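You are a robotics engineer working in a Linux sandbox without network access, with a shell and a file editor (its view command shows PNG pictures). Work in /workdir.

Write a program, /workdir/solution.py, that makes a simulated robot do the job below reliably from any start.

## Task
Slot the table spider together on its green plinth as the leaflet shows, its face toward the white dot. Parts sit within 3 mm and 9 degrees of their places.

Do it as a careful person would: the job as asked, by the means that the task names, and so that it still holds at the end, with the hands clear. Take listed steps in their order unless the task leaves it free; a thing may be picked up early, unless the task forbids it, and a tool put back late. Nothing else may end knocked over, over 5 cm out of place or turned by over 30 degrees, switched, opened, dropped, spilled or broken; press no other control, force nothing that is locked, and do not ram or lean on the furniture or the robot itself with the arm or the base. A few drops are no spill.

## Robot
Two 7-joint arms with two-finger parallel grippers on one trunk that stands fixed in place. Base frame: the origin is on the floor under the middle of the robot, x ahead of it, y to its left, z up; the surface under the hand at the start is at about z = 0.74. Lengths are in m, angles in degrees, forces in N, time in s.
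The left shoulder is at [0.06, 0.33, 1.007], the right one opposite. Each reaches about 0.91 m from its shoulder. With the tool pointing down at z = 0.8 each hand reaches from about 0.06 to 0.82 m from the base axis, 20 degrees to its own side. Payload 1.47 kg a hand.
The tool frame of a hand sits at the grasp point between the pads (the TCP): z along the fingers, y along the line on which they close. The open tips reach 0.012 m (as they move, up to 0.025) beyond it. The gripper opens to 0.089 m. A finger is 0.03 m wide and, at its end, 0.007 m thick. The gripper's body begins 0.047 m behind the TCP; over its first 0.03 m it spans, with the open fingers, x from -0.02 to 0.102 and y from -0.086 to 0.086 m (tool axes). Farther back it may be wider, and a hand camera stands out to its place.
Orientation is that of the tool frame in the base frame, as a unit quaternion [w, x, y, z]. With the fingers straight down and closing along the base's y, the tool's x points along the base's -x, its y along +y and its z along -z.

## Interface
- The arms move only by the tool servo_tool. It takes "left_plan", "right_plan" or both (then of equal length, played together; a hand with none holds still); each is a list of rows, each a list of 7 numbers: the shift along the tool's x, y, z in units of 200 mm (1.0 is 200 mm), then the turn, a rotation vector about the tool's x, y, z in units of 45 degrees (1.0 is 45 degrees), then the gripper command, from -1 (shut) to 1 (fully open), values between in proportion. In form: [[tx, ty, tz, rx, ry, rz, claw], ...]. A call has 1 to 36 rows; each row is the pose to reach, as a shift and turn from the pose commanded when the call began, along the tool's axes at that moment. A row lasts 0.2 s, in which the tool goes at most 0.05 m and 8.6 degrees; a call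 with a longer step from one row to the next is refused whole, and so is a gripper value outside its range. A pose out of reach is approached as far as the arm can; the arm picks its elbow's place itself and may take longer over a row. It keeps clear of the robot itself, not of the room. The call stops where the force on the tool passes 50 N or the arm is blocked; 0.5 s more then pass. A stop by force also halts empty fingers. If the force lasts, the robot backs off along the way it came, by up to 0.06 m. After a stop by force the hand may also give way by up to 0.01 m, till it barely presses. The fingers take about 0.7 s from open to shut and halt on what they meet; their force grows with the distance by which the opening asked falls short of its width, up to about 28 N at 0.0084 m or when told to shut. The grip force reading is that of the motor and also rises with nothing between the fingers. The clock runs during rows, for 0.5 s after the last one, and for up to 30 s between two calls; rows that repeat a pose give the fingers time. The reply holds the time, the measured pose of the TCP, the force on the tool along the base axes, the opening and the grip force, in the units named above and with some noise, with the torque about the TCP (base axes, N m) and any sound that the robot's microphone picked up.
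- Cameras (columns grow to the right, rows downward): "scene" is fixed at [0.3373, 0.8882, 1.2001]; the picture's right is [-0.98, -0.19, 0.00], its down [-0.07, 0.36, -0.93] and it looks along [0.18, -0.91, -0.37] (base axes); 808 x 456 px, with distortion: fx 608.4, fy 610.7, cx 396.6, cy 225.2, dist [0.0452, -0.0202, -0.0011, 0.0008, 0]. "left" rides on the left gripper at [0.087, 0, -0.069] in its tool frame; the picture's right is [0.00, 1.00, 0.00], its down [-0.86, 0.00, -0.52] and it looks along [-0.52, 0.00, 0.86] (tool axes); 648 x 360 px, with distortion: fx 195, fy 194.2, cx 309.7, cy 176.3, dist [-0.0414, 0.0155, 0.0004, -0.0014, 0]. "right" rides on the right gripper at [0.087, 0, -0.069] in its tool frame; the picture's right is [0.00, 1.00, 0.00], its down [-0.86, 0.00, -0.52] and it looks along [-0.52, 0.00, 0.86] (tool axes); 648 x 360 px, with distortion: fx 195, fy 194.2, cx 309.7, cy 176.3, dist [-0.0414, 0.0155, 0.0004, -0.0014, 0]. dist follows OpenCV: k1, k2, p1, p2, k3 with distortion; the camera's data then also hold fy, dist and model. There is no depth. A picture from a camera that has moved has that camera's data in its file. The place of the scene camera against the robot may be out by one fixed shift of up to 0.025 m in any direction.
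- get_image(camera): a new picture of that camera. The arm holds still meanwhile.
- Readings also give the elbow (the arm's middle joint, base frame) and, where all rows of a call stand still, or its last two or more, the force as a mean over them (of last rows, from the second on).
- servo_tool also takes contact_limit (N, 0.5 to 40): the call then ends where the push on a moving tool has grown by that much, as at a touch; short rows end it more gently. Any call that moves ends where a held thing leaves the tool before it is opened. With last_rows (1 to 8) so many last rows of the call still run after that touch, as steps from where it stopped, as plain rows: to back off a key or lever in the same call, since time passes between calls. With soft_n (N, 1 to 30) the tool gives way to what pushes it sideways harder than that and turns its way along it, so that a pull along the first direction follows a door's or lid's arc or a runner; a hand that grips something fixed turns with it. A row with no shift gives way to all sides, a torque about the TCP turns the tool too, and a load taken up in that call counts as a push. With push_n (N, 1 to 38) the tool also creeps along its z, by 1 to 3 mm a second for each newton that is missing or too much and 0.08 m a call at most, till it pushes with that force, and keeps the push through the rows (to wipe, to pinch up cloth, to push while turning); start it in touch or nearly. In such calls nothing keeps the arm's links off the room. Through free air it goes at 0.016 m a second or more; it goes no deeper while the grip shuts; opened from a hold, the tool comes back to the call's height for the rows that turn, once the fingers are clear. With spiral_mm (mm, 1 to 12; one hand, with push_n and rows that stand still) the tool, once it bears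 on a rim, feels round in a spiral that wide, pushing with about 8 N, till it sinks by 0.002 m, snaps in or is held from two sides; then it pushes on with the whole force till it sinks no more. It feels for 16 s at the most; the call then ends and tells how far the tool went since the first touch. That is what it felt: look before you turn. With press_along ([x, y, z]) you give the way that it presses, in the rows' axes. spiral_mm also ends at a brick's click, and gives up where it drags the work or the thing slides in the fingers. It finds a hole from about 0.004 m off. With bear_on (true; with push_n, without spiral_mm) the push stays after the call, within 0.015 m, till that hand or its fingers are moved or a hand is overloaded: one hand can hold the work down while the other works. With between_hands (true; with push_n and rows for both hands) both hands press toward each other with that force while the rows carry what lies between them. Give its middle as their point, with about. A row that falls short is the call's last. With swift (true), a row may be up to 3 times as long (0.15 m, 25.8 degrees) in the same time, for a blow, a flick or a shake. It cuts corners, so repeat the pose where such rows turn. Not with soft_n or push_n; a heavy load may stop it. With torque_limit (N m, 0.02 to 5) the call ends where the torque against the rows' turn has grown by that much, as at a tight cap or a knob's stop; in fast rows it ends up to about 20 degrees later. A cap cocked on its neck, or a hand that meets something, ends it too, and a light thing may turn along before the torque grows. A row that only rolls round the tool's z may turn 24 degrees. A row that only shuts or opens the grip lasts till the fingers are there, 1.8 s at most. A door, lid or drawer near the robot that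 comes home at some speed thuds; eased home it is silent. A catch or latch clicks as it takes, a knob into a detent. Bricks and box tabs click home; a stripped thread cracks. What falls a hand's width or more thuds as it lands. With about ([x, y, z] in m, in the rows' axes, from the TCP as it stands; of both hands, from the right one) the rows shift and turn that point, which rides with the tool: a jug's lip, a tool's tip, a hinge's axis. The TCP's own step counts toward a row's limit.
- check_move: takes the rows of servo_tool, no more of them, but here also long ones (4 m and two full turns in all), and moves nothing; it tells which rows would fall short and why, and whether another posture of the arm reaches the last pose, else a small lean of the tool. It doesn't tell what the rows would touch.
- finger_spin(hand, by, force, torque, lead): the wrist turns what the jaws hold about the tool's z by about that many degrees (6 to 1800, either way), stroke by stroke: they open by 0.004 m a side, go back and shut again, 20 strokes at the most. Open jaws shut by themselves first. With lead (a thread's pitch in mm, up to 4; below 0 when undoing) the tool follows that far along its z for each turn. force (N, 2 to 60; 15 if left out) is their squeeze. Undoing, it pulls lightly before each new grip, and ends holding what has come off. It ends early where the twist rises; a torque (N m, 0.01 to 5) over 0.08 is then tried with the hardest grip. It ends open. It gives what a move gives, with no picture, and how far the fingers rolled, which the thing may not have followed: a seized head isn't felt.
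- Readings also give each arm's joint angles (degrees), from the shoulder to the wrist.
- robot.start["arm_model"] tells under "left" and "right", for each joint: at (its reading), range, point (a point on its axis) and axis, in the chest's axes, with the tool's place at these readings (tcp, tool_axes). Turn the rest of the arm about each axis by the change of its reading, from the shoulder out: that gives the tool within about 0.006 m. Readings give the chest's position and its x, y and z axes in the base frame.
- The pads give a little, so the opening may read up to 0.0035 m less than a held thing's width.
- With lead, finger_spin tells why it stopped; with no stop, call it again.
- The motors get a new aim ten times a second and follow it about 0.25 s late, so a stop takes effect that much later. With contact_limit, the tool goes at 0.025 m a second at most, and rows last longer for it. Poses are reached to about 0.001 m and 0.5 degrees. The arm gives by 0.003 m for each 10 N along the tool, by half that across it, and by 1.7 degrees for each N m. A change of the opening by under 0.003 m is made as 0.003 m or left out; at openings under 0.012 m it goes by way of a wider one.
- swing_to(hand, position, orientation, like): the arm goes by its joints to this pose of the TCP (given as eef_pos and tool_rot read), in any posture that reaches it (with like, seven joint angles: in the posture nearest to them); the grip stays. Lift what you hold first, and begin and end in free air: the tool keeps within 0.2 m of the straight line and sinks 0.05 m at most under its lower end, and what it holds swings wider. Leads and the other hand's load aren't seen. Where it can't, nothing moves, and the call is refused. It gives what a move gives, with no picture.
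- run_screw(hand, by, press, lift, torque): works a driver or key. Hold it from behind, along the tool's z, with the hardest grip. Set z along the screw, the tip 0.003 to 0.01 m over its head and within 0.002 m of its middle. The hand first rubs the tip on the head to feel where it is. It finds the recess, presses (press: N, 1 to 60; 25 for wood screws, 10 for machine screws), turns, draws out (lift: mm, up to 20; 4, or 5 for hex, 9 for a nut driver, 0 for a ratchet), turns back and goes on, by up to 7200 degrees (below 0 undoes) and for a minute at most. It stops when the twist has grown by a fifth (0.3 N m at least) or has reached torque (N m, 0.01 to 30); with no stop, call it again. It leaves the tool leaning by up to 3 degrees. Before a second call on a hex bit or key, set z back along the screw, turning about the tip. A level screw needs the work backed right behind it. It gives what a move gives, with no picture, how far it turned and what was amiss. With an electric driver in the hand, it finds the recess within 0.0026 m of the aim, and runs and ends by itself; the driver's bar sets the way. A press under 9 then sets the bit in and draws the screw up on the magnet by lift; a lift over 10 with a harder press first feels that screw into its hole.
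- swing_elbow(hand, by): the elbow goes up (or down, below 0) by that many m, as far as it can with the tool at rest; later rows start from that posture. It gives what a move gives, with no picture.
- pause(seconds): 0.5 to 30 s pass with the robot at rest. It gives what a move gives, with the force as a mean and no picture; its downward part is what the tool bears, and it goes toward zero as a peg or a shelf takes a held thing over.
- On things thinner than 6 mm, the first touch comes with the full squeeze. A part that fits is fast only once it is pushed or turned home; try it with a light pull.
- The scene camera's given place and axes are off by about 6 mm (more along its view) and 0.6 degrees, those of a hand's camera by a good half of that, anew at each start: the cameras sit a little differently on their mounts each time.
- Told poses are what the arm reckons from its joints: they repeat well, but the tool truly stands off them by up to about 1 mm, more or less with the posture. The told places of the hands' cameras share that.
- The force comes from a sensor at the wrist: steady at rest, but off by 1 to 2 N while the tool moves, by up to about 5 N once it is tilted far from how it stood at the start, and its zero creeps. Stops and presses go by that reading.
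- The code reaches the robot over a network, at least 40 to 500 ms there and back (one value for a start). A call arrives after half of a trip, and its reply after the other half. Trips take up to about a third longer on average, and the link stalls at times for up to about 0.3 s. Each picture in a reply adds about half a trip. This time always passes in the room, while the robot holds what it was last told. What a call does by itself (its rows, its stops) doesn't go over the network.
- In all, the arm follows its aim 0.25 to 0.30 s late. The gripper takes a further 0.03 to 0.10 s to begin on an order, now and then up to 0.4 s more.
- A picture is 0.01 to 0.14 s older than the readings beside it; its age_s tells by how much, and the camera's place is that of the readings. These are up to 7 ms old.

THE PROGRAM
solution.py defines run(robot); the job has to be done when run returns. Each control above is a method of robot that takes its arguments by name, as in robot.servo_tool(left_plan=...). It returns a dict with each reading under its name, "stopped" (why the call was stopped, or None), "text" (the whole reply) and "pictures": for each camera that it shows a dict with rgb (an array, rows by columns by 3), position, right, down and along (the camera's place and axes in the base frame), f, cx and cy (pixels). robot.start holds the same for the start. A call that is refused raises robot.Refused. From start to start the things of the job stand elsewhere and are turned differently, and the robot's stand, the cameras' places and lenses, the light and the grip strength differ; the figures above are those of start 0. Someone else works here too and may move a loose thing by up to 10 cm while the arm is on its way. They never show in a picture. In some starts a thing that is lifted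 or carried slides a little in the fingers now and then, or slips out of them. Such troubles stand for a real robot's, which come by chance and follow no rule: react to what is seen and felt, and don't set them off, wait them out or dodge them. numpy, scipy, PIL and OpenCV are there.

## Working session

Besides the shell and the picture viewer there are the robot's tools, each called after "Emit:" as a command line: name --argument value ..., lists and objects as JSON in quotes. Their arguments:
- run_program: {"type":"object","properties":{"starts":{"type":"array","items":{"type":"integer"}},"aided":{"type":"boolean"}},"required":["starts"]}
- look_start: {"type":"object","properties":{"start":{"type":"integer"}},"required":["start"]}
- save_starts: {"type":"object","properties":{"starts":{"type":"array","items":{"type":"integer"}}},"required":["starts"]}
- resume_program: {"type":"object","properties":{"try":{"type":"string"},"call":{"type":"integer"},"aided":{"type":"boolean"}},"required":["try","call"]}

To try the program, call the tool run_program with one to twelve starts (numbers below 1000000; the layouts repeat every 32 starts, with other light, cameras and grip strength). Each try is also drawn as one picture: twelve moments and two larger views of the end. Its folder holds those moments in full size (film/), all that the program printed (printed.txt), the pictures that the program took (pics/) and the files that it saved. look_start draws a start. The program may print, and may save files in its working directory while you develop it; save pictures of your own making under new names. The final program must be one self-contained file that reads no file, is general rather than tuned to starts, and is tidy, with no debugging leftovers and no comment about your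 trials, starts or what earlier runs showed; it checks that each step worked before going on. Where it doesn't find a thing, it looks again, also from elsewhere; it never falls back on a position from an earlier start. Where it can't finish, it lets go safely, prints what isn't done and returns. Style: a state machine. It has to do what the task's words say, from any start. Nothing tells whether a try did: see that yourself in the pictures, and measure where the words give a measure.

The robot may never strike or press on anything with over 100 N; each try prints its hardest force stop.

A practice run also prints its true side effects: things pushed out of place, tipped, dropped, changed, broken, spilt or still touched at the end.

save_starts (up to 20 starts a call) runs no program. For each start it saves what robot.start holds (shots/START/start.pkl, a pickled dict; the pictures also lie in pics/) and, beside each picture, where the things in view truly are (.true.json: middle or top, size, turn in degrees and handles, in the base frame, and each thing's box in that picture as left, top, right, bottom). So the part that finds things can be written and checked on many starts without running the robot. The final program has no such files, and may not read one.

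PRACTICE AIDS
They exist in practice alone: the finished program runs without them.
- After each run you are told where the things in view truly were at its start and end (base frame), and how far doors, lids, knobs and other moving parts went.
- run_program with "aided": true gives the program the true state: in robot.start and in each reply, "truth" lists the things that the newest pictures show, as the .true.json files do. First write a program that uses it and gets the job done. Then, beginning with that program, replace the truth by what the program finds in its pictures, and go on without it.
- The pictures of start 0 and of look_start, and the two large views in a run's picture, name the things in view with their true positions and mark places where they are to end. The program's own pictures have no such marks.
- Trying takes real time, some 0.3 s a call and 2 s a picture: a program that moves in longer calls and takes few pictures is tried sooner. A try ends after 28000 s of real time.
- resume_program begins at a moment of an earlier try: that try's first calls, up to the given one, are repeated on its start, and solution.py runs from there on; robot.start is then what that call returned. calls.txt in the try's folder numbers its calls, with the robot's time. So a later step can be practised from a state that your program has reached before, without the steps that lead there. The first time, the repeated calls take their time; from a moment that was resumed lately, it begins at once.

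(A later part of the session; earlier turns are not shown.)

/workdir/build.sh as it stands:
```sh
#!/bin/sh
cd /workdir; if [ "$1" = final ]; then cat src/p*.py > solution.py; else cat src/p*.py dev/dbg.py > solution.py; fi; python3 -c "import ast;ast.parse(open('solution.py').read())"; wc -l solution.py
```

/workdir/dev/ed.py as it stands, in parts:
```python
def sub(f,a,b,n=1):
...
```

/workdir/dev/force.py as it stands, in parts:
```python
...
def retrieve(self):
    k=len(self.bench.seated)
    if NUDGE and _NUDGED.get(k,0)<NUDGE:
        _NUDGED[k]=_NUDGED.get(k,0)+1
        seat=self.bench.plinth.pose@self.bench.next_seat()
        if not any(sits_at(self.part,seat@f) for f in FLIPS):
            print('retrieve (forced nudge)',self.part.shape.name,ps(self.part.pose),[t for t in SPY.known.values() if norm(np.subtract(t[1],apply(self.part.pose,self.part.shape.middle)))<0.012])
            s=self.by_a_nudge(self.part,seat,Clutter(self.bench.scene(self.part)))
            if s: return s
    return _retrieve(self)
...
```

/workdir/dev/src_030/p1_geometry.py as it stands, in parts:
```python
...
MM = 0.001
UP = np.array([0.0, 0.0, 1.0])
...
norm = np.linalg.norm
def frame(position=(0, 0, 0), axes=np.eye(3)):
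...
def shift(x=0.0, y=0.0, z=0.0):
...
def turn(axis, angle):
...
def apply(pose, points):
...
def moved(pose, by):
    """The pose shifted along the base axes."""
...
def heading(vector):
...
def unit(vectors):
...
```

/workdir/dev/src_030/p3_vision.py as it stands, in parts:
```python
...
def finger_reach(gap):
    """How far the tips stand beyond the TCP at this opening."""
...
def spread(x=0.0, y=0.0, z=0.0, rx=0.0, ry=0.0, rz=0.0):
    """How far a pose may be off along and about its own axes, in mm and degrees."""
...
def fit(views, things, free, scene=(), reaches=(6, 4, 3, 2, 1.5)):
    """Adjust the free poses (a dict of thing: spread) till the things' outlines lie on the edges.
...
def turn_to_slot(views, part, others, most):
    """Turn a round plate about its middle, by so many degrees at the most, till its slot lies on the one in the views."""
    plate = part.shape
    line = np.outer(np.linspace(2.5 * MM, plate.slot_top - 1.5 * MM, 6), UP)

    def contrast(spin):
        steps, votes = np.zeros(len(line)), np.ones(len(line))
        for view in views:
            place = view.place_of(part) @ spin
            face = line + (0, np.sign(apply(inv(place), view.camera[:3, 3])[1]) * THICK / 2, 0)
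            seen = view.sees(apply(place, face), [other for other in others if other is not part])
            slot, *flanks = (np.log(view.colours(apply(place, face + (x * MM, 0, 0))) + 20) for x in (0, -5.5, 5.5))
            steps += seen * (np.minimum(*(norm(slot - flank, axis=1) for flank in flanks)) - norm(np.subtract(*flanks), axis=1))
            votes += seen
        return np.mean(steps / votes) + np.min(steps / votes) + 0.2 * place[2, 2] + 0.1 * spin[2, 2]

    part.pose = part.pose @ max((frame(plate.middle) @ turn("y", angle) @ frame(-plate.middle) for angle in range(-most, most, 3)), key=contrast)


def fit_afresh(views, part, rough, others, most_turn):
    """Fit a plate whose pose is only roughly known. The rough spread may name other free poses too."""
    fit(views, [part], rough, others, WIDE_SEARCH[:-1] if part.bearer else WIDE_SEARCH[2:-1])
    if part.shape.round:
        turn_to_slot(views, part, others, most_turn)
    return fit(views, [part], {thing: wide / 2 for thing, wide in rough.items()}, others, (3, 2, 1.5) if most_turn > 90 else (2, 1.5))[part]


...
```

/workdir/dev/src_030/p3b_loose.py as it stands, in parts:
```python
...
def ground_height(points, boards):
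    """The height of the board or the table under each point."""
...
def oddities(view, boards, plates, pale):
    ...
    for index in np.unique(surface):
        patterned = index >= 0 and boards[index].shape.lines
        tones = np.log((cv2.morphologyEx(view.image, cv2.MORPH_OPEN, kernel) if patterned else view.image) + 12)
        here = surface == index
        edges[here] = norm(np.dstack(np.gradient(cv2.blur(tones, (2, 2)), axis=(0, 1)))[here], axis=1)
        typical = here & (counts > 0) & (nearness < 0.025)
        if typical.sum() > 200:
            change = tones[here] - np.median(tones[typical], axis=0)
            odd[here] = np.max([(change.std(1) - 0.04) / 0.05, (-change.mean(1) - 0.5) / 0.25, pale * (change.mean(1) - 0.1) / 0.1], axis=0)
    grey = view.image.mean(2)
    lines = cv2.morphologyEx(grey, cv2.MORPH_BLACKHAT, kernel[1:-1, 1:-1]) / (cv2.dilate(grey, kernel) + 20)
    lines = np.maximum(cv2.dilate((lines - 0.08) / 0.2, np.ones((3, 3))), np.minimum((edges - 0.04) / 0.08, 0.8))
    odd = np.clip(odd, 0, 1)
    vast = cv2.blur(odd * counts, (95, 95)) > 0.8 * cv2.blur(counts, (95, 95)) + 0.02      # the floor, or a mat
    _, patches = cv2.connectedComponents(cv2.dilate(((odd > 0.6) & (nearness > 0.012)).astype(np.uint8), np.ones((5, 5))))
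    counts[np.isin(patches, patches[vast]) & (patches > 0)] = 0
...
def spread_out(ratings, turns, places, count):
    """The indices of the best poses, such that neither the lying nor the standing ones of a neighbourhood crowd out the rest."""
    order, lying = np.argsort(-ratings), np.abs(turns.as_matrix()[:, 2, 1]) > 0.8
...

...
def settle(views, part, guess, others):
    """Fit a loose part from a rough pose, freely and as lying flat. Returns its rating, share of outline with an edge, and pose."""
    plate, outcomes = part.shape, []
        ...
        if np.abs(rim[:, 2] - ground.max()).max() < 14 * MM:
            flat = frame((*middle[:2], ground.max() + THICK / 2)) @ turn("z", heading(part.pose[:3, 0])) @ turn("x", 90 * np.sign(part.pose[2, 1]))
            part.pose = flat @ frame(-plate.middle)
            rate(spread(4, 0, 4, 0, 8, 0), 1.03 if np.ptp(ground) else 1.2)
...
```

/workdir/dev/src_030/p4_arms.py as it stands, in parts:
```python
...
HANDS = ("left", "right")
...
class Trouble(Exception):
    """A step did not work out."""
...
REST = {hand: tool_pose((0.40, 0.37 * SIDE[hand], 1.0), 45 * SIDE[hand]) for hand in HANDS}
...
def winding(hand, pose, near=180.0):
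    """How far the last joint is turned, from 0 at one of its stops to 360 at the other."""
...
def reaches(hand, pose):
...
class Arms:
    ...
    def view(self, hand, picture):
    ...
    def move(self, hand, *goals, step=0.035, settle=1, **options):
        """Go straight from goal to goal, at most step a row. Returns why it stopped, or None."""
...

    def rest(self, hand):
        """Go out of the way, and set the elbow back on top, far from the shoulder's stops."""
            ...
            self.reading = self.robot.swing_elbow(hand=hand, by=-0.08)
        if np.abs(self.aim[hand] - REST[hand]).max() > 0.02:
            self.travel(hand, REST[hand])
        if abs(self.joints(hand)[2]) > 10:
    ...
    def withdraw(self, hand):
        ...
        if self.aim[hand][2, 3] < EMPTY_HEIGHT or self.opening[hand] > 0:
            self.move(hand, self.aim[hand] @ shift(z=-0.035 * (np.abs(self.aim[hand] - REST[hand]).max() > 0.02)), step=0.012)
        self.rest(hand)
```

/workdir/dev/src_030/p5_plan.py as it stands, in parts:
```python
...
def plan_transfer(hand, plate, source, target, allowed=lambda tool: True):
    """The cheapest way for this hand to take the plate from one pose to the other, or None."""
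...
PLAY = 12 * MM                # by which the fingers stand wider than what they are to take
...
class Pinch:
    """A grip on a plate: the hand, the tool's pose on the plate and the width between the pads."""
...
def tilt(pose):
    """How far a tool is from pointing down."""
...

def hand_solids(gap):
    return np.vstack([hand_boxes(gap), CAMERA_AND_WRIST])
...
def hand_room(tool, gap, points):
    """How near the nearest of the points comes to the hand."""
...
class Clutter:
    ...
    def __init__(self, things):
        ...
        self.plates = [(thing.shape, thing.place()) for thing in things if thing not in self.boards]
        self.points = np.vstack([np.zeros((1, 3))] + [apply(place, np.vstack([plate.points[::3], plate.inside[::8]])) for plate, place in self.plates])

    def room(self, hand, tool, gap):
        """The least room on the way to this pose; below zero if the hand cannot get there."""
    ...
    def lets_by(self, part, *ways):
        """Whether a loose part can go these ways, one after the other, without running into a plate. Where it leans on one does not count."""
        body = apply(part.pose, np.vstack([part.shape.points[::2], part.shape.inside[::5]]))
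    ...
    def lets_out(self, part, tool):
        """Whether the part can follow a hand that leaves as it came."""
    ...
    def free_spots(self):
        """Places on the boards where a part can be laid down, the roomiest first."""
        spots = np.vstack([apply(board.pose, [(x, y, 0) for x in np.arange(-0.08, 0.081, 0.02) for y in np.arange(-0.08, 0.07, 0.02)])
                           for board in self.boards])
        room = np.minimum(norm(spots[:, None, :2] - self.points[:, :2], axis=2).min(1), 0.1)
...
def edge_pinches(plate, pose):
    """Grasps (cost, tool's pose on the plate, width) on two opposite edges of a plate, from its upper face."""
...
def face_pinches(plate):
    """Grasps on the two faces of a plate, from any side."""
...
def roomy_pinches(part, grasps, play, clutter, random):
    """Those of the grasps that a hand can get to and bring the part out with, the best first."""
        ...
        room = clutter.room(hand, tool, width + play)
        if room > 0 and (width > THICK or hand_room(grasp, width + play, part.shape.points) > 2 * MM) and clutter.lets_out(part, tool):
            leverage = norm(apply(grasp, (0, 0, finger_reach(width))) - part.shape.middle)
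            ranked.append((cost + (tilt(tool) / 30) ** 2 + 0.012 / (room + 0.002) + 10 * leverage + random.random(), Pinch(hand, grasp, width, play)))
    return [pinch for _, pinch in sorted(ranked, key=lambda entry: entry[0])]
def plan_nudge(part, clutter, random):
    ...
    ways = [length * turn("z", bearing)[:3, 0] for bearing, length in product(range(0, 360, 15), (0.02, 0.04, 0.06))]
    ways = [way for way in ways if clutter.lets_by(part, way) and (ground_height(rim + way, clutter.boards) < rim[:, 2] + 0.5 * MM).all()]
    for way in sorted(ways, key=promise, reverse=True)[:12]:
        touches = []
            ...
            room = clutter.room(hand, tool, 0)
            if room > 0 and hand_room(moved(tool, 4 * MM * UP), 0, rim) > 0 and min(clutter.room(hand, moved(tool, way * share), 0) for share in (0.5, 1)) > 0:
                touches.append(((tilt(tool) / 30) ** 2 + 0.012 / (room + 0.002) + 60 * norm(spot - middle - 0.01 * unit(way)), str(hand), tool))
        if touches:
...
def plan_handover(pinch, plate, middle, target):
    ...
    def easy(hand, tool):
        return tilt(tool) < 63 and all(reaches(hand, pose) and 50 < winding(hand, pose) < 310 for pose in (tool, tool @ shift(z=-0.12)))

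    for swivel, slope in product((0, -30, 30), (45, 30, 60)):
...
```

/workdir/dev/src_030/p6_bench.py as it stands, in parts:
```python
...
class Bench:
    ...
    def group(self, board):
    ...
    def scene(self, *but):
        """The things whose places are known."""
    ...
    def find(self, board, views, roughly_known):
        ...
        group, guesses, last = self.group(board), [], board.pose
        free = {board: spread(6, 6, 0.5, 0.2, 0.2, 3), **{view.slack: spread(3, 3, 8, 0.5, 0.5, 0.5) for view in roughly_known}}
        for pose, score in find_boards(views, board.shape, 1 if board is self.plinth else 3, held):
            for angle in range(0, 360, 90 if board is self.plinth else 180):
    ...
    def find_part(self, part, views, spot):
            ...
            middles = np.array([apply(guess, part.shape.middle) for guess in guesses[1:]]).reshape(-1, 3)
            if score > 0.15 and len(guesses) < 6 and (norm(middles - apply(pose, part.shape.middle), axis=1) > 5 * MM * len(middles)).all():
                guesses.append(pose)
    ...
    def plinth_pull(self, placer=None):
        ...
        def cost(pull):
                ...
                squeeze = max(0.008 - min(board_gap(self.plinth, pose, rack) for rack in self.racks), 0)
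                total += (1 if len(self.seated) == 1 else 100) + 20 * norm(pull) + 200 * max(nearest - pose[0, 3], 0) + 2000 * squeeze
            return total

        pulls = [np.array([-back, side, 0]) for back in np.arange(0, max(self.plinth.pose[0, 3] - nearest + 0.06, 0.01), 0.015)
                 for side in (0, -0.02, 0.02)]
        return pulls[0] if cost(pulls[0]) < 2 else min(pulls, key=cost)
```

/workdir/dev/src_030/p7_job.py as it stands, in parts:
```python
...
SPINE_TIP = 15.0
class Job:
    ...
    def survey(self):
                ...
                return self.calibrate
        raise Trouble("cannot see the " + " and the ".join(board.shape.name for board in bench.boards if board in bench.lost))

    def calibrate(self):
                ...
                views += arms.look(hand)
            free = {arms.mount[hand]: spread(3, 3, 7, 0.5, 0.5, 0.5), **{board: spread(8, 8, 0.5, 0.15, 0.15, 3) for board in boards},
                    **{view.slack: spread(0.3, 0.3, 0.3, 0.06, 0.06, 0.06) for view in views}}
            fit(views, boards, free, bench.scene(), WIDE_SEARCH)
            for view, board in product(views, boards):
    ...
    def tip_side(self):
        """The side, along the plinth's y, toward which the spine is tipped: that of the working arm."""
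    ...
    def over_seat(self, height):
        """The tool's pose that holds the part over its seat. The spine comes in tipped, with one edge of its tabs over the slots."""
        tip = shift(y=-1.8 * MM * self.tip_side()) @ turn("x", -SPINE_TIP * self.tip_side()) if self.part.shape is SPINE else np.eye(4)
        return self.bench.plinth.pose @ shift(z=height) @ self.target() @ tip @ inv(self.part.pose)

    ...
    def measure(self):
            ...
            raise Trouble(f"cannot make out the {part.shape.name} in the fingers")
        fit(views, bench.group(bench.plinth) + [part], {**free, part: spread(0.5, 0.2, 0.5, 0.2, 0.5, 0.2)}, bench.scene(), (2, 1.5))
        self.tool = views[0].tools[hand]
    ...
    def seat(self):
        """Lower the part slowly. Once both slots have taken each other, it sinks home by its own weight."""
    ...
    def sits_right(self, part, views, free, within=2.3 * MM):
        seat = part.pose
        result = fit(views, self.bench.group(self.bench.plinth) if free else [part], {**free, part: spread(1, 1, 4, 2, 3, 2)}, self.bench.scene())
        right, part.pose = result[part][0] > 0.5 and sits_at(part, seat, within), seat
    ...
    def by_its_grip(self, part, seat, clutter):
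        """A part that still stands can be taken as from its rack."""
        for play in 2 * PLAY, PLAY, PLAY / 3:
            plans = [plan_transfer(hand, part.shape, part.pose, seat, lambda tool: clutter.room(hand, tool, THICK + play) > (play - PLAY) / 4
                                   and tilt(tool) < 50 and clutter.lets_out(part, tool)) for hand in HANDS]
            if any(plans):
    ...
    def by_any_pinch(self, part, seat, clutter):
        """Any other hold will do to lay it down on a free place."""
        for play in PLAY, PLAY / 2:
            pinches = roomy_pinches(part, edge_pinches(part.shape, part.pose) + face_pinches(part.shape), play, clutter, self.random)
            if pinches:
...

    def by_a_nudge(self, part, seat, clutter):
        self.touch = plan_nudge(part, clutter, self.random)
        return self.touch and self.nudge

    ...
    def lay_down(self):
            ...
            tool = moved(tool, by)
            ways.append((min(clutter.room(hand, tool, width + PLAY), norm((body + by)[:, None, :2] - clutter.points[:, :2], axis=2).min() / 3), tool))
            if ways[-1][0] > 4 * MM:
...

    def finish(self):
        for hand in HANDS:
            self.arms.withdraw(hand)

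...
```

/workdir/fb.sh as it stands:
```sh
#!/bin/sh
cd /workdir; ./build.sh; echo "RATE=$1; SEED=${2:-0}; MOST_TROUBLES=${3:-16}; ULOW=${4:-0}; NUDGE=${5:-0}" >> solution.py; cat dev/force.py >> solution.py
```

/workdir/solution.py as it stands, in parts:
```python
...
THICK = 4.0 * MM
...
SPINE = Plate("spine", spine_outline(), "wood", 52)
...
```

```bash
cd /workdir; cat > dev/e1.py <<'EOF'
exec(open('/workdir/dev/ed.py').read())
p='/workdir/src/p1_geometry.py'; s=open(p).read()
if not s.startswith('"""'):
    open(p,'w').write('''"""Slots the table spider together on its plinth.

The known outlines of the kit are fitted to the pictures of the two hand cameras. One hand takes
each part from its rack and holds it over its seat while the other hand watches; the part is then
lowered by feel and looked at once more. A part that falls is searched for, picked up and handed
over. The job itself is the state machine in the class Job, at the end of this file.
"""
'''+s)
sub('src/p3b_loose.py','''            odd[here] = np.max([(change.std(1) - 0.04) / 0.05, (-change.mean(1) - 0.5) / 0.25, pale * (change.mean(1) - 0.1) / 0.1], axis=0)''',
'''            tint, shade = change.std(1), change.mean(1)
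            odd[here] = np.max([(tint - 0.04) / 0.05, (-shade - 0.5) / 0.25, pale * (shade - 0.1) / 0.1], axis=0)''')
sub('src/p3b_loose.py','''            flat = frame((*middle[:2], ground.max() + THICK / 2)) @ turn("z", heading(part.pose[:3, 0])) @ turn("x", 90 * np.sign(part.pose[2, 1]))
            part.pose = flat @ frame(-plate.middle)''','''            flat = turn("z", heading(part.pose[:3, 0])) @ turn("x", 90 * np.sign(part.pose[2, 1]))
            part.pose = frame((*middle[:2], ground.max() + THICK / 2)) @ flat @ frame(-plate.middle)''')
sub('src/p3b_loose.py','''    """The indices of the best poses, such that neither the lying nor the standing ones of a neighbourhood crowd out the rest."""''',
'''    """The indices of the best poses; neither the lying nor the standing ones of a neighbourhood crowd out the rest."""''')
sub('src/p3b_loose.py','''    """Fit a loose part from a rough pose, freely and as lying flat. Returns its rating, share of outline with an edge, and pose."""''',
'''    """Fit a loose part from a rough pose, freely and as lying flat. Returns a rating, the outline's share and the pose."""''')
sub('src/p3_vision.py','''    part.pose = part.pose @ max((frame(plate.middle) @ turn("y", angle) @ frame(-plate.middle) for angle in range(-most, most, 3)), key=contrast)''',
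'''    spins = [frame(plate.middle) @ turn("y", angle) @ frame(-plate.middle) for angle in range(-most, most, 3)]
    part.pose = part.pose @ max(spins, key=contrast)''')
sub('src/p3_vision.py','''    return fit(views, [part], {thing: wide / 2 for thing, wide in rough.items()}, others, (3, 2, 1.5) if most_turn > 90 else (2, 1.5))[part]''',
'''    closer = {thing: wide / 2 for thing, wide in rough.items()}
    return fit(views, [part], closer, others, (3, 2, 1.5) if most_turn > 90 else (2, 1.5))[part]''')
sub('src/p4_arms.py','''            self.move(hand, self.aim[hand] @ shift(z=-0.035 * (np.abs(self.aim[hand] - REST[hand]).max() > 0.02)), step=0.012)''',
'''            self.move(hand, self.aim[hand] @ shift(z=0 if self.at_rest(hand) else -0.035), step=0.012)''')
sub('src/p4_arms.py','''        if np.abs(self.aim[hand] - REST[hand]).max() > 0.02:
            self.travel''','''        if not self.at_rest(hand):
            self.travel''')
sub('src/p4_arms.py','''    def rest(self, hand):''','''    def at_rest(self, hand):
        return np.abs(self.aim[hand] - REST[hand]).max() <= 0.02

    def rest(self, hand):''')
sub('src/p5_plan.py','''        self.points = np.vstack([np.zeros((1, 3))] + [apply(place, np.vstack([plate.points[::3], plate.inside[::8]])) for plate, place in self.plates])''',
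'''        self.points = np.vstack([np.zeros((1, 3))] + [apply(place, np.vstack([plate.points[::3], plate.inside[::8]]))
                                                      for plate, place in self.plates])''')
sub('src/p5_plan.py','''        """Whether a loose part can go these ways, one after the other, without running into a plate. Where it leans on one does not count."""''',
'''        """Whether a loose part can go these ways in turn and meet no plate. Where it leans on one does not count."""''')
sub('src/p5_plan.py','''        spots = np.vstack([apply(board.pose, [(x, y, 0) for x in np.arange(-0.08, 0.081, 0.02) for y in np.arange(-0.08, 0.07, 0.02)])
                           for board in self.boards])''','''        grid = [(x, y, 0) for x in np.arange(-0.08, 0.081, 0.02) for y in np.arange(-0.08, 0.07, 0.02)]
        spots = np.vstack([apply(board.pose, grid) for board in self.boards])''')
sub('src/p5_plan.py','''        if room > 0 and (width > THICK or hand_room(grasp, width + play, part.shape.points) > 2 * MM) and clutter.lets_out(part, tool):
            leverage = norm(apply(grasp, (0, 0, finger_reach(width))) - part.shape.middle)
            ranked.append((cost + (tilt(tool) / 30) ** 2 + 0.012 / (room + 0.002) + 10 * leverage + random.random(), Pinch(hand, grasp, width, play)))''',
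'''        if room <= 0 or (width <= THICK and hand_room(grasp, width + play, part.shape.points) <= 2 * MM):
            continue
        if clutter.lets_out(part, tool):
            leverage = norm(apply(grasp, (0, 0, finger_reach(width))) - part.shape.middle)
            ranked.append((cost + awkwardness(tool, room) + 10 * leverage + random.random(), Pinch(hand, grasp, width, play)))''')
sub('src/p5_plan.py','''def hand_solids(gap):''','''def awkwardness(tool, room):
    """The cost of a tilted tool with little room round it."""
    return (tilt(tool) / 30) ** 2 + 0.012 / (room + 0.002)


def hand_solids(gap):''')
sub('src/p5_plan.py','''    ways = [way for way in ways if clutter.lets_by(part, way) and (ground_height(rim + way, clutter.boards) < rim[:, 2] + 0.5 * MM).all()]''',
'''    ways = [way for way in ways
            if clutter.lets_by(part, way) and (ground_height(rim + way, clutter.boards) < rim[:, 2] + 0.5 * MM).all()]''')
sub('src/p5_plan.py','''            if room > 0 and hand_room(moved(tool, 4 * MM * UP), 0, rim) > 0 and min(clutter.room(hand, moved(tool, way * share), 0) for share in (0.5, 1)) > 0:
                touches.append(((tilt(tool) / 30) ** 2 + 0.012 / (room + 0.002) + 60 * norm(spot - middle - 0.01 * unit(way)), str(hand), tool))''',
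'''            if room <= 0 or hand_room(moved(tool, 4 * MM * UP), 0, rim) <= 0:
                continue
            if min(clutter.room(hand, moved(tool, way * share), 0) for share in (0.5, 1)) > 0:
                touches.append((awkwardness(tool, room) + 60 * norm(spot - middle - 0.01 * unit(way)), str(hand), tool))''')
sub('src/p5_plan.py','''        return tilt(tool) < 63 and all(reaches(hand, pose) and 50 < winding(hand, pose) < 310 for pose in (tool, tool @ shift(z=-0.12)))''',
'''        return tilt(tool) < 63 and all(reaches(hand, pose) and 50 < winding(hand, pose) < 310
                                       for pose in (tool, tool @ shift(z=-0.12)))''')
sub('src/p6_bench.py','''        free = {board: spread(6, 6, 0.5, 0.2, 0.2, 3), **{view.slack: spread(3, 3, 8, 0.5, 0.5, 0.5) for view in roughly_known}}''',
'''        free = {board: spread(6, 6, 0.5, 0.2, 0.2, 3),
                **{view.slack: spread(3, 3, 8, 0.5, 0.5, 0.5) for view in roughly_known}}''')
sub('src/p6_bench.py','''            if score > 0.15 and len(guesses) < 6 and (norm(middles - apply(pose, part.shape.middle), axis=1) > 5 * MM * len(middles)).all():''',
'''            new = (norm(middles - apply(pose, part.shape.middle), axis=1) > 5 * MM * len(middles)).all()
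            if score > 0.15 and new and len(guesses) < 6:''')
sub('src/p6_bench.py','''                total += (1 if len(self.seated) == 1 else 100) + 20 * norm(pull) + 200 * max(nearest - pose[0, 3], 0) + 2000 * squeeze''',
'''                bother = 1 if len(self.seated) == 1 else 100
                total += bother + 20 * norm(pull) + 200 * max(nearest - pose[0, 3], 0) + 2000 * squeeze''')
sub('src/p6_bench.py','''        pulls = [np.array([-back, side, 0]) for back in np.arange(0, max(self.plinth.pose[0, 3] - nearest + 0.06, 0.01), 0.015)
                 for side in (0, -0.02, 0.02)]''','''        farthest = max(self.plinth.pose[0, 3] - nearest + 0.06, 0.01)
        pulls = [np.array([-back, side, 0]) for back in np.arange(0, farthest, 0.015) for side in (0, -0.02, 0.02)]''')
sub('src/p7_job.py','''        tip = shift(y=-1.8 * MM * self.tip_side()) @ turn("x", -SPINE_TIP * self.tip_side()) if self.part.shape is SPINE else np.eye(4)
''','''        side = self.tip_side() if self.part.shape is SPINE else 0
        tip = shift(y=-1.8 * MM * side) @ turn("x", -SPINE_TIP * side)
''')
sub('src/p7_job.py','''        """The tool's pose that holds the part over its seat. The spine comes in tipped, with one edge of its tabs over the slots."""''',
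'''        """The tool's pose that holds the part over its seat. The spine is tipped, one edge of its tabs over the slots."""''')
sub('src/p7_job.py','''        fit(views, bench.group(bench.plinth) + [part], {**free, part: spread(0.5, 0.2, 0.5, 0.2, 0.5, 0.2)}, bench.scene(), (2, 1.5))''',
'''        free[part] = spread(0.5, 0.2, 0.5, 0.2, 0.5, 0.2)
        fit(views, bench.group(bench.plinth) + [part], free, bench.scene(), (2, 1.5))''')
sub('src/p7_job.py','''        result = fit(views, self.bench.group(self.bench.plinth) if free else [part], {**free, part: spread(1, 1, 4, 2, 3, 2)}, self.bench.scene())''',
'''        things = self.bench.group(self.bench.plinth) if free else [part]
        result = fit(views, things, {**free, part: spread(1, 1, 4, 2, 3, 2)}, self.bench.scene())''')
sub('src/p7_job.py','''        for play in 2 * PLAY, PLAY, PLAY / 3:
            plans = [plan_transfer(hand, part.shape, part.pose, seat, lambda tool: clutter.room(hand, tool, THICK + play) > (play - PLAY) / 4
                                   and tilt(tool) < 50 and clutter.lets_out(part, tool)) for hand in HANDS]''',
'''        def roomy(hand, play):
            return lambda tool: (clutter.room(hand, tool, THICK + play) > (play - PLAY) / 4
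                                 and tilt(tool) < 50 and clutter.lets_out(part, tool))

        for play in 2 * PLAY, PLAY, PLAY / 3:
            plans = [plan_transfer(hand, part.shape, part.pose, seat, roomy(hand, play)) for hand in HANDS]''')
sub('src/p7_job.py','''        for play in PLAY, PLAY / 2:
            pinches = roomy_pinches(part, edge_pinches(part.shape, part.pose) + face_pinches(part.shape), play, clutter, self.random)''',
'''        grasps = edge_pinches(part.shape, part.pose) + face_pinches(part.shape)
        for play in PLAY, PLAY / 2:
            pinches = roomy_pinches(part, grasps, play, clutter, self.random)''')
sub('src/p7_job.py','''            ways.append((min(clutter.room(hand, tool, width + PLAY), norm((body + by)[:, None, :2] - clutter.points[:, :2], axis=2).min() / 3), tool))''',
'''            apart = norm((body + by)[:, None, :2] - clutter.points[:, :2], axis=2).min()
            ways.append((min(clutter.room(hand, tool, width + PLAY), apart / 3), tool))''')
sub('src/p7_job.py','''            free = {arms.mount[hand]: spread(3, 3, 7, 0.5, 0.5, 0.5), **{board: spread(8, 8, 0.5, 0.15, 0.15, 3) for board in boards},
''','''            free = {arms.mount[hand]: spread(3, 3, 7, 0.5, 0.5, 0.5),
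                    **{board: spread(8, 8, 0.5, 0.15, 0.15, 3) for board in boards},
''')
sub('src/p7_job.py','''        raise Trouble("cannot see the " + " and the ".join(board.shape.name for board in bench.boards if board in bench.lost))''',
'''        unseen = [board.shape.name for board in bench.boards if board in bench.lost]
        raise Trouble("cannot see the " + " and the ".join(unseen))''')
sub('src/p7_job.py','''    def by_a_nudge(self, part, seat, clutter):
''','''    def by_a_nudge(self, part, seat, clutter):
        """Without any hold, a fingertip can still slide it."""
''')
sub('src/p7_job.py','''    def finish(self):
''','''    def finish(self):
        """Take both hands clear."""
''')
EOF
python3 dev/e1.py; ./build.sh final; awk 'length>128{print FILENAME":"FNR": "length}' src/*.py; diff <(cat dev/src_030/p*.py) solution.py | grep -c '^[<>]'; grep -n "#" solution.py | grep -v -- "-----" | cut -c1-150; python3 -W error -c "import solution"; rm -rf __pycache__
```

```text
1954 solution.py
src/p2_shapes.py:96: 134
src/p3_vision.py:250: 131
src/p3b_loose.py:87: 131
src/p3b_loose.py:106: 130
src/p5_plan.py:87: 139
src/p5_plan.py:106: 133
src/p5_plan.py:212: 129
src/p7_job.py:70: 130
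src/p7_job.py:122: 130
src/p7_job.py:215: 129
108
17:# Poses: 4 x 4 matrices, lengths in m, angles in degrees
75:# The kit. A plate lies in its own x-z plane with its foot at z = 0; outlines are in mm.
76:# A board's frame is in the middle of its top. The plinth's x runs from the dot to the tail.
82:NOTCH_FLOOR = 52.0 * MM       # above the plinth
86:DARK, BRIGHT, EITHER, PALE_LINE, DARK_LINE, COLOURED = range(6)    # how an edge looks, from the inside out
261:# The leaflet's steps after the spine: each part and its notch along the plinth's x.
267:# Seeing: outlines are fitted to the edges in the hand cameras' pictures
270:WIDE_SEARCH = (10, 7, 5, 3, 2, 1.5)       # in pixels, round after round
394:        # A dark cut edge does not show against a dark plate, and may be the lighter one against any other.
421:    change = norm(steps - 0.65 * tones * (steps * tones).sum(2, keepdims=True), axis=2)      # hue counts more than shade
598:# Finding a part that has fallen: it may lie, stand or lean anywhere
639:    vast = cv2.blur(odd * counts, (95, 95)) > 0.8 * cv2.blur(counts, (95, 95)) + 0.02      # the floor, or a mat
730:# Moving
736:WRIST = np.array([0, 0, -0.247])      # in the tool frame
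754:TALLEST = TABLE_Z + 0.125             # the top of anything on the boards
755:EMPTY_HEIGHT = TALLEST + 0.045        # the height of the TCP at which an empty hand clears everything
810:        self.last_hold = self.poses()     # where each hand last was with something between its fingers
934:# Planning grips, and where the free hand watches from
1049:# Planning how to get a fallen part back into a hand
1052:PLAY = 12 * MM                # by which the fingers stand wider than what they are to take
1232:# What is where
1319:        if pooled(result) < 0.75 and board in self.racks:      # a part may lean in its slot
1371:# The job: each state is a method that returns the next one
1384:        self.part = None              # the part in work
1385:        self.plan = None              # how it goes to its seat
1386:        self.pinch = None             # how it is taken, or held
1387:        self.handover = None          # where it changes hands
1388:        self.onward = None            # the state that goes on with it once it is in a hand
1389:        self.pull = None              # the board to drag, and by how much
1390:        self.touch = None             # how a fingertip slides a loose part
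1391:        self.tool = None              # the working tool's pose as its camera last told it
1392:        self.slides = 0               # how often the part has slid over its seat
1393:        self.drop = 0.0               # how far the held part is over its seat
1394:        self.put_off = set()          # loose parts that wait while their twin goes first
1395:        self.amiss = []               # plates that the last look did not find in their seats
```

```bash
cd /workdir; ./fb.sh 0.45 5 40 0.1 0; sed -i 's/NUDGE=0/NUDGE=0/' solution.py; python3 - <<'EOF'
s=open('/workdir/solution.py').read()
s=s.replace("if NUDGE and _NUDGED.get(k,0)<NUDGE:","if len(_NUDGED)<2 and k not in _NUDGED:")
open('/workdir/solution.py','w').write(s)
EOF
```

```text
2034 solution.py
```

Emit:
run_program --starts '[44,47]' --aided true

```text
start 44: the program ran to its end; ended at 1079 s after 519 calls; force stops 0; side effects: none; picture: runs/031_start44/film.png
truly, at the start (base frame, m): web plinth middle [0.589, -0.006, 0.747], turned -93.0 degrees; spider spine middle [0.71, -0.265, 0.78], turned -90.0 degrees; spider face middle [0.535, -0.27, 0.771], turned -90.0 degrees; short leg pair middle [0.522, 0.324, 0.786], turned -92.0 degrees; long leg pair middle [0.656, 0.279, 0.799], turned -92.0 degrees; long leg pair middle [0.736, 0.277, 0.799], turned -92.0 degrees; short leg pair middle [0.585, 0.242, 0.786], turned -92.0 degrees; small body disc middle [0.535, -0.35, 0.765], turned -90.0 degrees; medium body disc middle [0.535, -0.185, 0.773], turned -90.0 degrees; large body disc middle [0.615, -0.26, 0.78], turned -90.0 degrees; medium body disc middle [0.615, -0.355, 0.773], turned -90.0 degrees; small body disc middle [0.615, -0.175, 0.765],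 turned -90.0 degrees; disc rack middle [0.635, -0.265, 0.746], turned -90.0 degrees; leg rack middle [0.636, 0.28, 0.746], turned -92.0 degrees
truly, at the end (base frame, m): web plinth middle [0.589, -0.007, 0.747], turned -94.0 degrees; spider spine middle [0.59, -0.007, 0.78], turned -3.0 degrees; spider face middle [0.499, -0.002, 0.821], turned -93.0 degrees; short leg pair middle [0.52, -0.003, 0.796], turned -93.0 degrees; long leg pair middle [0.559, -0.005, 0.809], turned -94.0 degrees; long leg pair middle [0.539, -0.004, 0.809], turned -94.0 degrees; short leg pair middle [0.579, -0.006, 0.796], turned -94.0 degrees; small body disc middle [0.679, -0.012, 0.811], turned -93.0 degrees; medium body disc middle [0.659, -0.011, 0.817], turned -93.0 degrees; large body disc middle [0.639, -0.01, 0.822], turned -93.0 degrees; medium body disc middle [0.619, -0.009, 0.817], turned -94.0 degrees; small body disc middle [0.599, -0.007, 0.811], turned -94.0 degrees; leg rack middle [0.636, 0.28, 0.746], turned -92.0 degrees; disc rack middle [0.634, -0.265, 0.746], turned -90.0 degrees; red flat plug middle [0.74, -0.474, 0.745], turned -180.0 degrees
TROUBLES 7 seated 11

start 47: the program ran to its end; ended at 1595 s after 720 calls; force stops 0; side effects: none; picture: runs/031_start47/film.png
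truly, at the start (base frame, m): web plinth middle [0.694, -0.015, 0.747], turned -88.0 degrees; spider spine middle [0.779, -0.277, 0.78], turned -88.0 degrees; spider face middle [0.604, -0.287, 0.771], turned -88.0 degrees; short leg pair middle [0.563, 0.308, 0.786], turned -88.0 degrees; long leg pair middle [0.699, 0.272, 0.799], turned -88.0 degrees; long leg pair middle [0.779, 0.275, 0.799], turned -88.0 degrees; short leg pair middle [0.63, 0.23, 0.786], turned -88.0 degrees; small body disc middle [0.606, -0.367, 0.765], turned -88.0 degrees; medium body disc middle [0.601, -0.202, 0.773], turned -88.0 degrees; large body disc middle [0.683, -0.275, 0.78], turned -88.0 degrees; medium body disc middle [0.687, -0.37, 0.773], turned -88.0 degrees; small body disc middle [0.681, -0.19, 0.765], turned -88.0 degrees; leg rack middle [0.679, 0.271, 0.746], turned -88.0 degrees; disc rack middle [0.704, -0.279, 0.746], turned -88.0 degrees
truly, at the end (base frame, m): web plinth middle [0.704, -0.027, 0.747], turned -92.0 degrees; spider spine middle [0.705, -0.026, 0.78], turned -2.0 degrees; spider face middle [0.614, -0.025, 0.821], turned -92.0 degrees; short leg pair middle [0.635, -0.025, 0.796], turned 88.0 degrees; long leg pair middle [0.674, -0.026, 0.809], turned -92.0 degrees; long leg pair middle [0.654, -0.025, 0.809], turned -92.0 degrees; short leg pair middle [0.694, -0.026, 0.796], turned -92.0 degrees; small body disc middle [0.794, -0.029, 0.811], turned -92.0 degrees; medium body disc middle [0.774, -0.028, 0.817], turned -92.0 degrees; large body disc middle [0.754, -0.028, 0.822], turned -92.0 degrees; medium body disc middle [0.734, -0.027, 0.817], turned -92.0 degrees; small body disc middle [0.714, -0.027, 0.811], turned 88.0 degrees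; leg rack middle [0.667, 0.272, 0.746], turned -87.0 degrees; disc rack middle [0.685, -0.279, 0.746], turned -88.0 degrees
TROUBLES 21 seated 11
```

```bash
cd /workdir; bash dev/sm.sh 31 40 | cut -c1-120
```

```text
== 031_start44
DROP 3 large disc 0.43 [0.6216, -0.1936, 0.9565]
retrieve (forced nudge) large disc [660.1 -226.6 755.0 | -90.0 0.0 7.5] [('large body disc', [0.655, -0.191, 0.755], 7.0
nudge n=128 large disc right tilt 10 way [ 34.64 -20. 0. ] 
retrieve n=145 large disc ('[676.0 -236.8 754.9 | -90.0 0.0 7.2]' true [0.67, -0.201, 0.755], 7.0, 90)]) 
pick_up n=145 large disc right w73.9 play 12 tilt 0 then hand_over 
DROP 6 short leg pair 0.36 [0.5834, 0.208, 0.9672]
retrieve (forced nudge) short leg pair [586.5 241.3 753.2 | 51.9 1.0 -92.6] [('short leg pair', [0.553, 0.243, 0.779], -
nudge n=271 short leg pair left tilt 1 way [ 15.53 -57.96 0. ] 
retrieve n=288 short leg pair ('[585.9 240.6 752.4 | -51.1 -0.3 87.9]' true [0.553, 0.242, 0.779], -92.0, 52)]) 
pick_up n=288 short leg pair left w7.8 play 12 tilt 10 then hand_over 
DROP 7 long leg pair 0.73 [0.5871, 0.0744, 0.9656]
retrieve n=346 long leg pair ('[592.9 97.9 752.5 | 0.4 0.7 -93.8]' true [0.593, 0.097, 0.808], -94.0, 0)]) 
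pick_up n=346 long leg pair left w4.0 play 24 tilt 1 then carry 
DROP 8 long leg pair 0.25 [0.7258, 0.2619, 0.9673]
retrieve n=390 long leg pair ('[732.1 276.1 756.2 | -90.0 -0.0 88.0]' true [0.677, 0.278, 0.755], -92.0, 90)]) 
pick_up n=390 long leg pair left w7.5 play 12 tilt 0 then hand_over 
DROP 9 short leg pair 0.17 [0.5226, 0.3243, 0.9514]
retrieve n=457 short leg pair ('[522.0 323.2 744.3 | -2.1 0.1 -92.0]' true [0.524, 0.323, 0.786], -92.0, 2)]) 
pick_up n=457 short leg pair left w4.0 play 24 tilt 2 then carry 
TROUBLES 7 seated 11 cpu 157
== 031_start47
drag n=22 spine ('disc rack', ([-0.02, 0. , 0. ])) 
carry: SLIP right row 7
retrieve (forced nudge) spine [753.4 -276.5 752.9 | 0.2 0.1 -88.6] [('spider spine', [0.753, -0.276, 0.789], -89.0, 0)]
nudge n=53 spine right tilt 1 way [-42.43 -42.43 0. ] 
retrieve n=70 spine ('[750.1 -288.5 754.8 | 90.0 -0.0 -88.2]' true [0.713, -0.289, 0.755], -88.0, 90)]) 
nudge n=70 spine right tilt 8 way [ -0. -20. 0.] 
retrieve n=87 spine ('[750.0 -309.1 754.7 | 90.0 0.0 -88.4]' true [0.713, -0.31, 0.755], -88.0, 90)]) 
nudge n=87 spine right tilt 9 way [ 5.18 -19.32 0. ] 
retrieve n=104 spine ('[754.1 -328.0 754.7 | 90.0 -0.0 -88.4]' true [0.717, -0.329, 0.755], -88.0, 90)]) 
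pick_up n=104 spine right w25.0 play 12 tilt 0 then hand_over 
DROP 2 medium disc 0.54 [0.6283, -0.135, 0.9412]
retrieve (forced nudge) medium disc [610.4 -67.3 810.8 | 179.7 -6.6 92.2] [('medium body disc', [0.61, -0.063, 0.781], 9
nudge n=203 medium disc left tilt 9 way [ -0. -40. 0.] 
retrieve n=223 medium disc ('[610.5 -67.6 810.9 | 179.9 -7.1 89.5]' true [0.61, -0.063, 0.781], 90.0, 174)]) 
pick_up n=223 medium disc left w4.0 play 12 tilt 7 then lay_down 
lay_down n=231 medium disc 
retrieve n=248 medium disc ('[516.5 -90.3 754.0 | 90.0 -0.0 47.8]' true [0.538, -0.109, 0.754], -133.0, 90)]) 
pick_up n=248 medium disc right w59.9 play 12 tilt 15 then hand_over 
DROP 5 small disc 0.87 [0.6349, -0.0496, 0.929]
retrieve n=365 small disc ('[660.6 -80.6 754.0 | 90.0 0.0 175.3]' true [0.662, -0.059, 0.754], -5.0, 90)]) 
retrieve: no way to get at the small disc
retrieve n=377 small disc ('[660.4 -80.6 754.0 | 90.0 -0.0 173.5]' true [0.662, -0.059, 0.754], -5.0, 90)]) 
retrieve: no way to get at the small disc
retrieve n=389 small disc ('[660.3 -80.7 754.1 | 90.0 0.0 174.3]' true [0.662, -0.059, 0.754], -5.0, 90)]) 
nudge n=389 small disc right tilt 48 way [-10.35 -38.64 0. ] 
retrieve n=408 small disc ('[651.9 -115.8 754.0 | -90.0 0.0 -9.1]' true [0.655, -0.095, 0.754], -9.0, 90)]) 
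pick_up n=408 small disc right w41.9 play 12 tilt 15 then hand_over 
carry: SLIP left row 24
retrieve n=464 short leg pair ('[617.6 -33.3 765.8 | 0.3 -0.1 92.1]' true [0.617, -0.033, 0.808], -88.0, 0)]) 
pick_up n=464 short leg pair left w4.0 play 4 tilt 0 then carry 
DROP 7 long leg pair 0.97 [0.5915, -0.0332, 0.9662]
retrieve n=512 long leg pair ('[637.3 22.0 803.6 | -89.7 31.8 115.1]' true [0.586, 0.0, 0.803], -64.0, 89)]) 
pick_up n=512 long leg pair left w7.8 play 12 tilt 32 then hand_over 
drag n=552 long leg pair ('leg rack', ([-0.02, 0. , 0. ])) 
DROP 8 long leg pair 0.32 [0.7295, 0.2193, 0.9657]
retrieve n=588 long leg pair ('[732.6 246.6 754.1 | 0.4 0.1 -87.9]' true [0.732, 0.246, 0.808], -88.0, 1)]) 
pick_up n=588 long leg pair left w4.0 play 24 tilt 0 then carry 
DROP 9 short leg pair 0.42 [0.5523, 0.2036, 0.9667]
retrieve n=632 short leg pair ('[555.1 233.1 755.5 | 90.0 -0.0 93.1]' true [0.598, 0.235, 0.755], -87.0, 90)]) 
pick_up n=632 short leg pair left w7.8 play 12 tilt 0 then hand_over 
TROUBLES 21 seated 11 cpu 307
```

```bash
cd /workdir; ./build.sh final; grep -nE "truth|pickle|open\(|Spy|DROP|RATE" solution.py; md5sum solution.py; cp solution.py dev/final_032.py; ls runs | sed 's/.*start//' | sort -n | uniq | tr '\n' ' '
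```

```text
1954 solution.py
23825d168994c541b4ad33399ee33255  solution.py
0 1 2 3 4 5 6 7 8 9 10 11 12 13 14 15 16 17 18 19 20 21 22 23 24 25 26 27 28 29 30 31 33 34 36 37 38 39 40 41 42 43 44 47 57 62 
```

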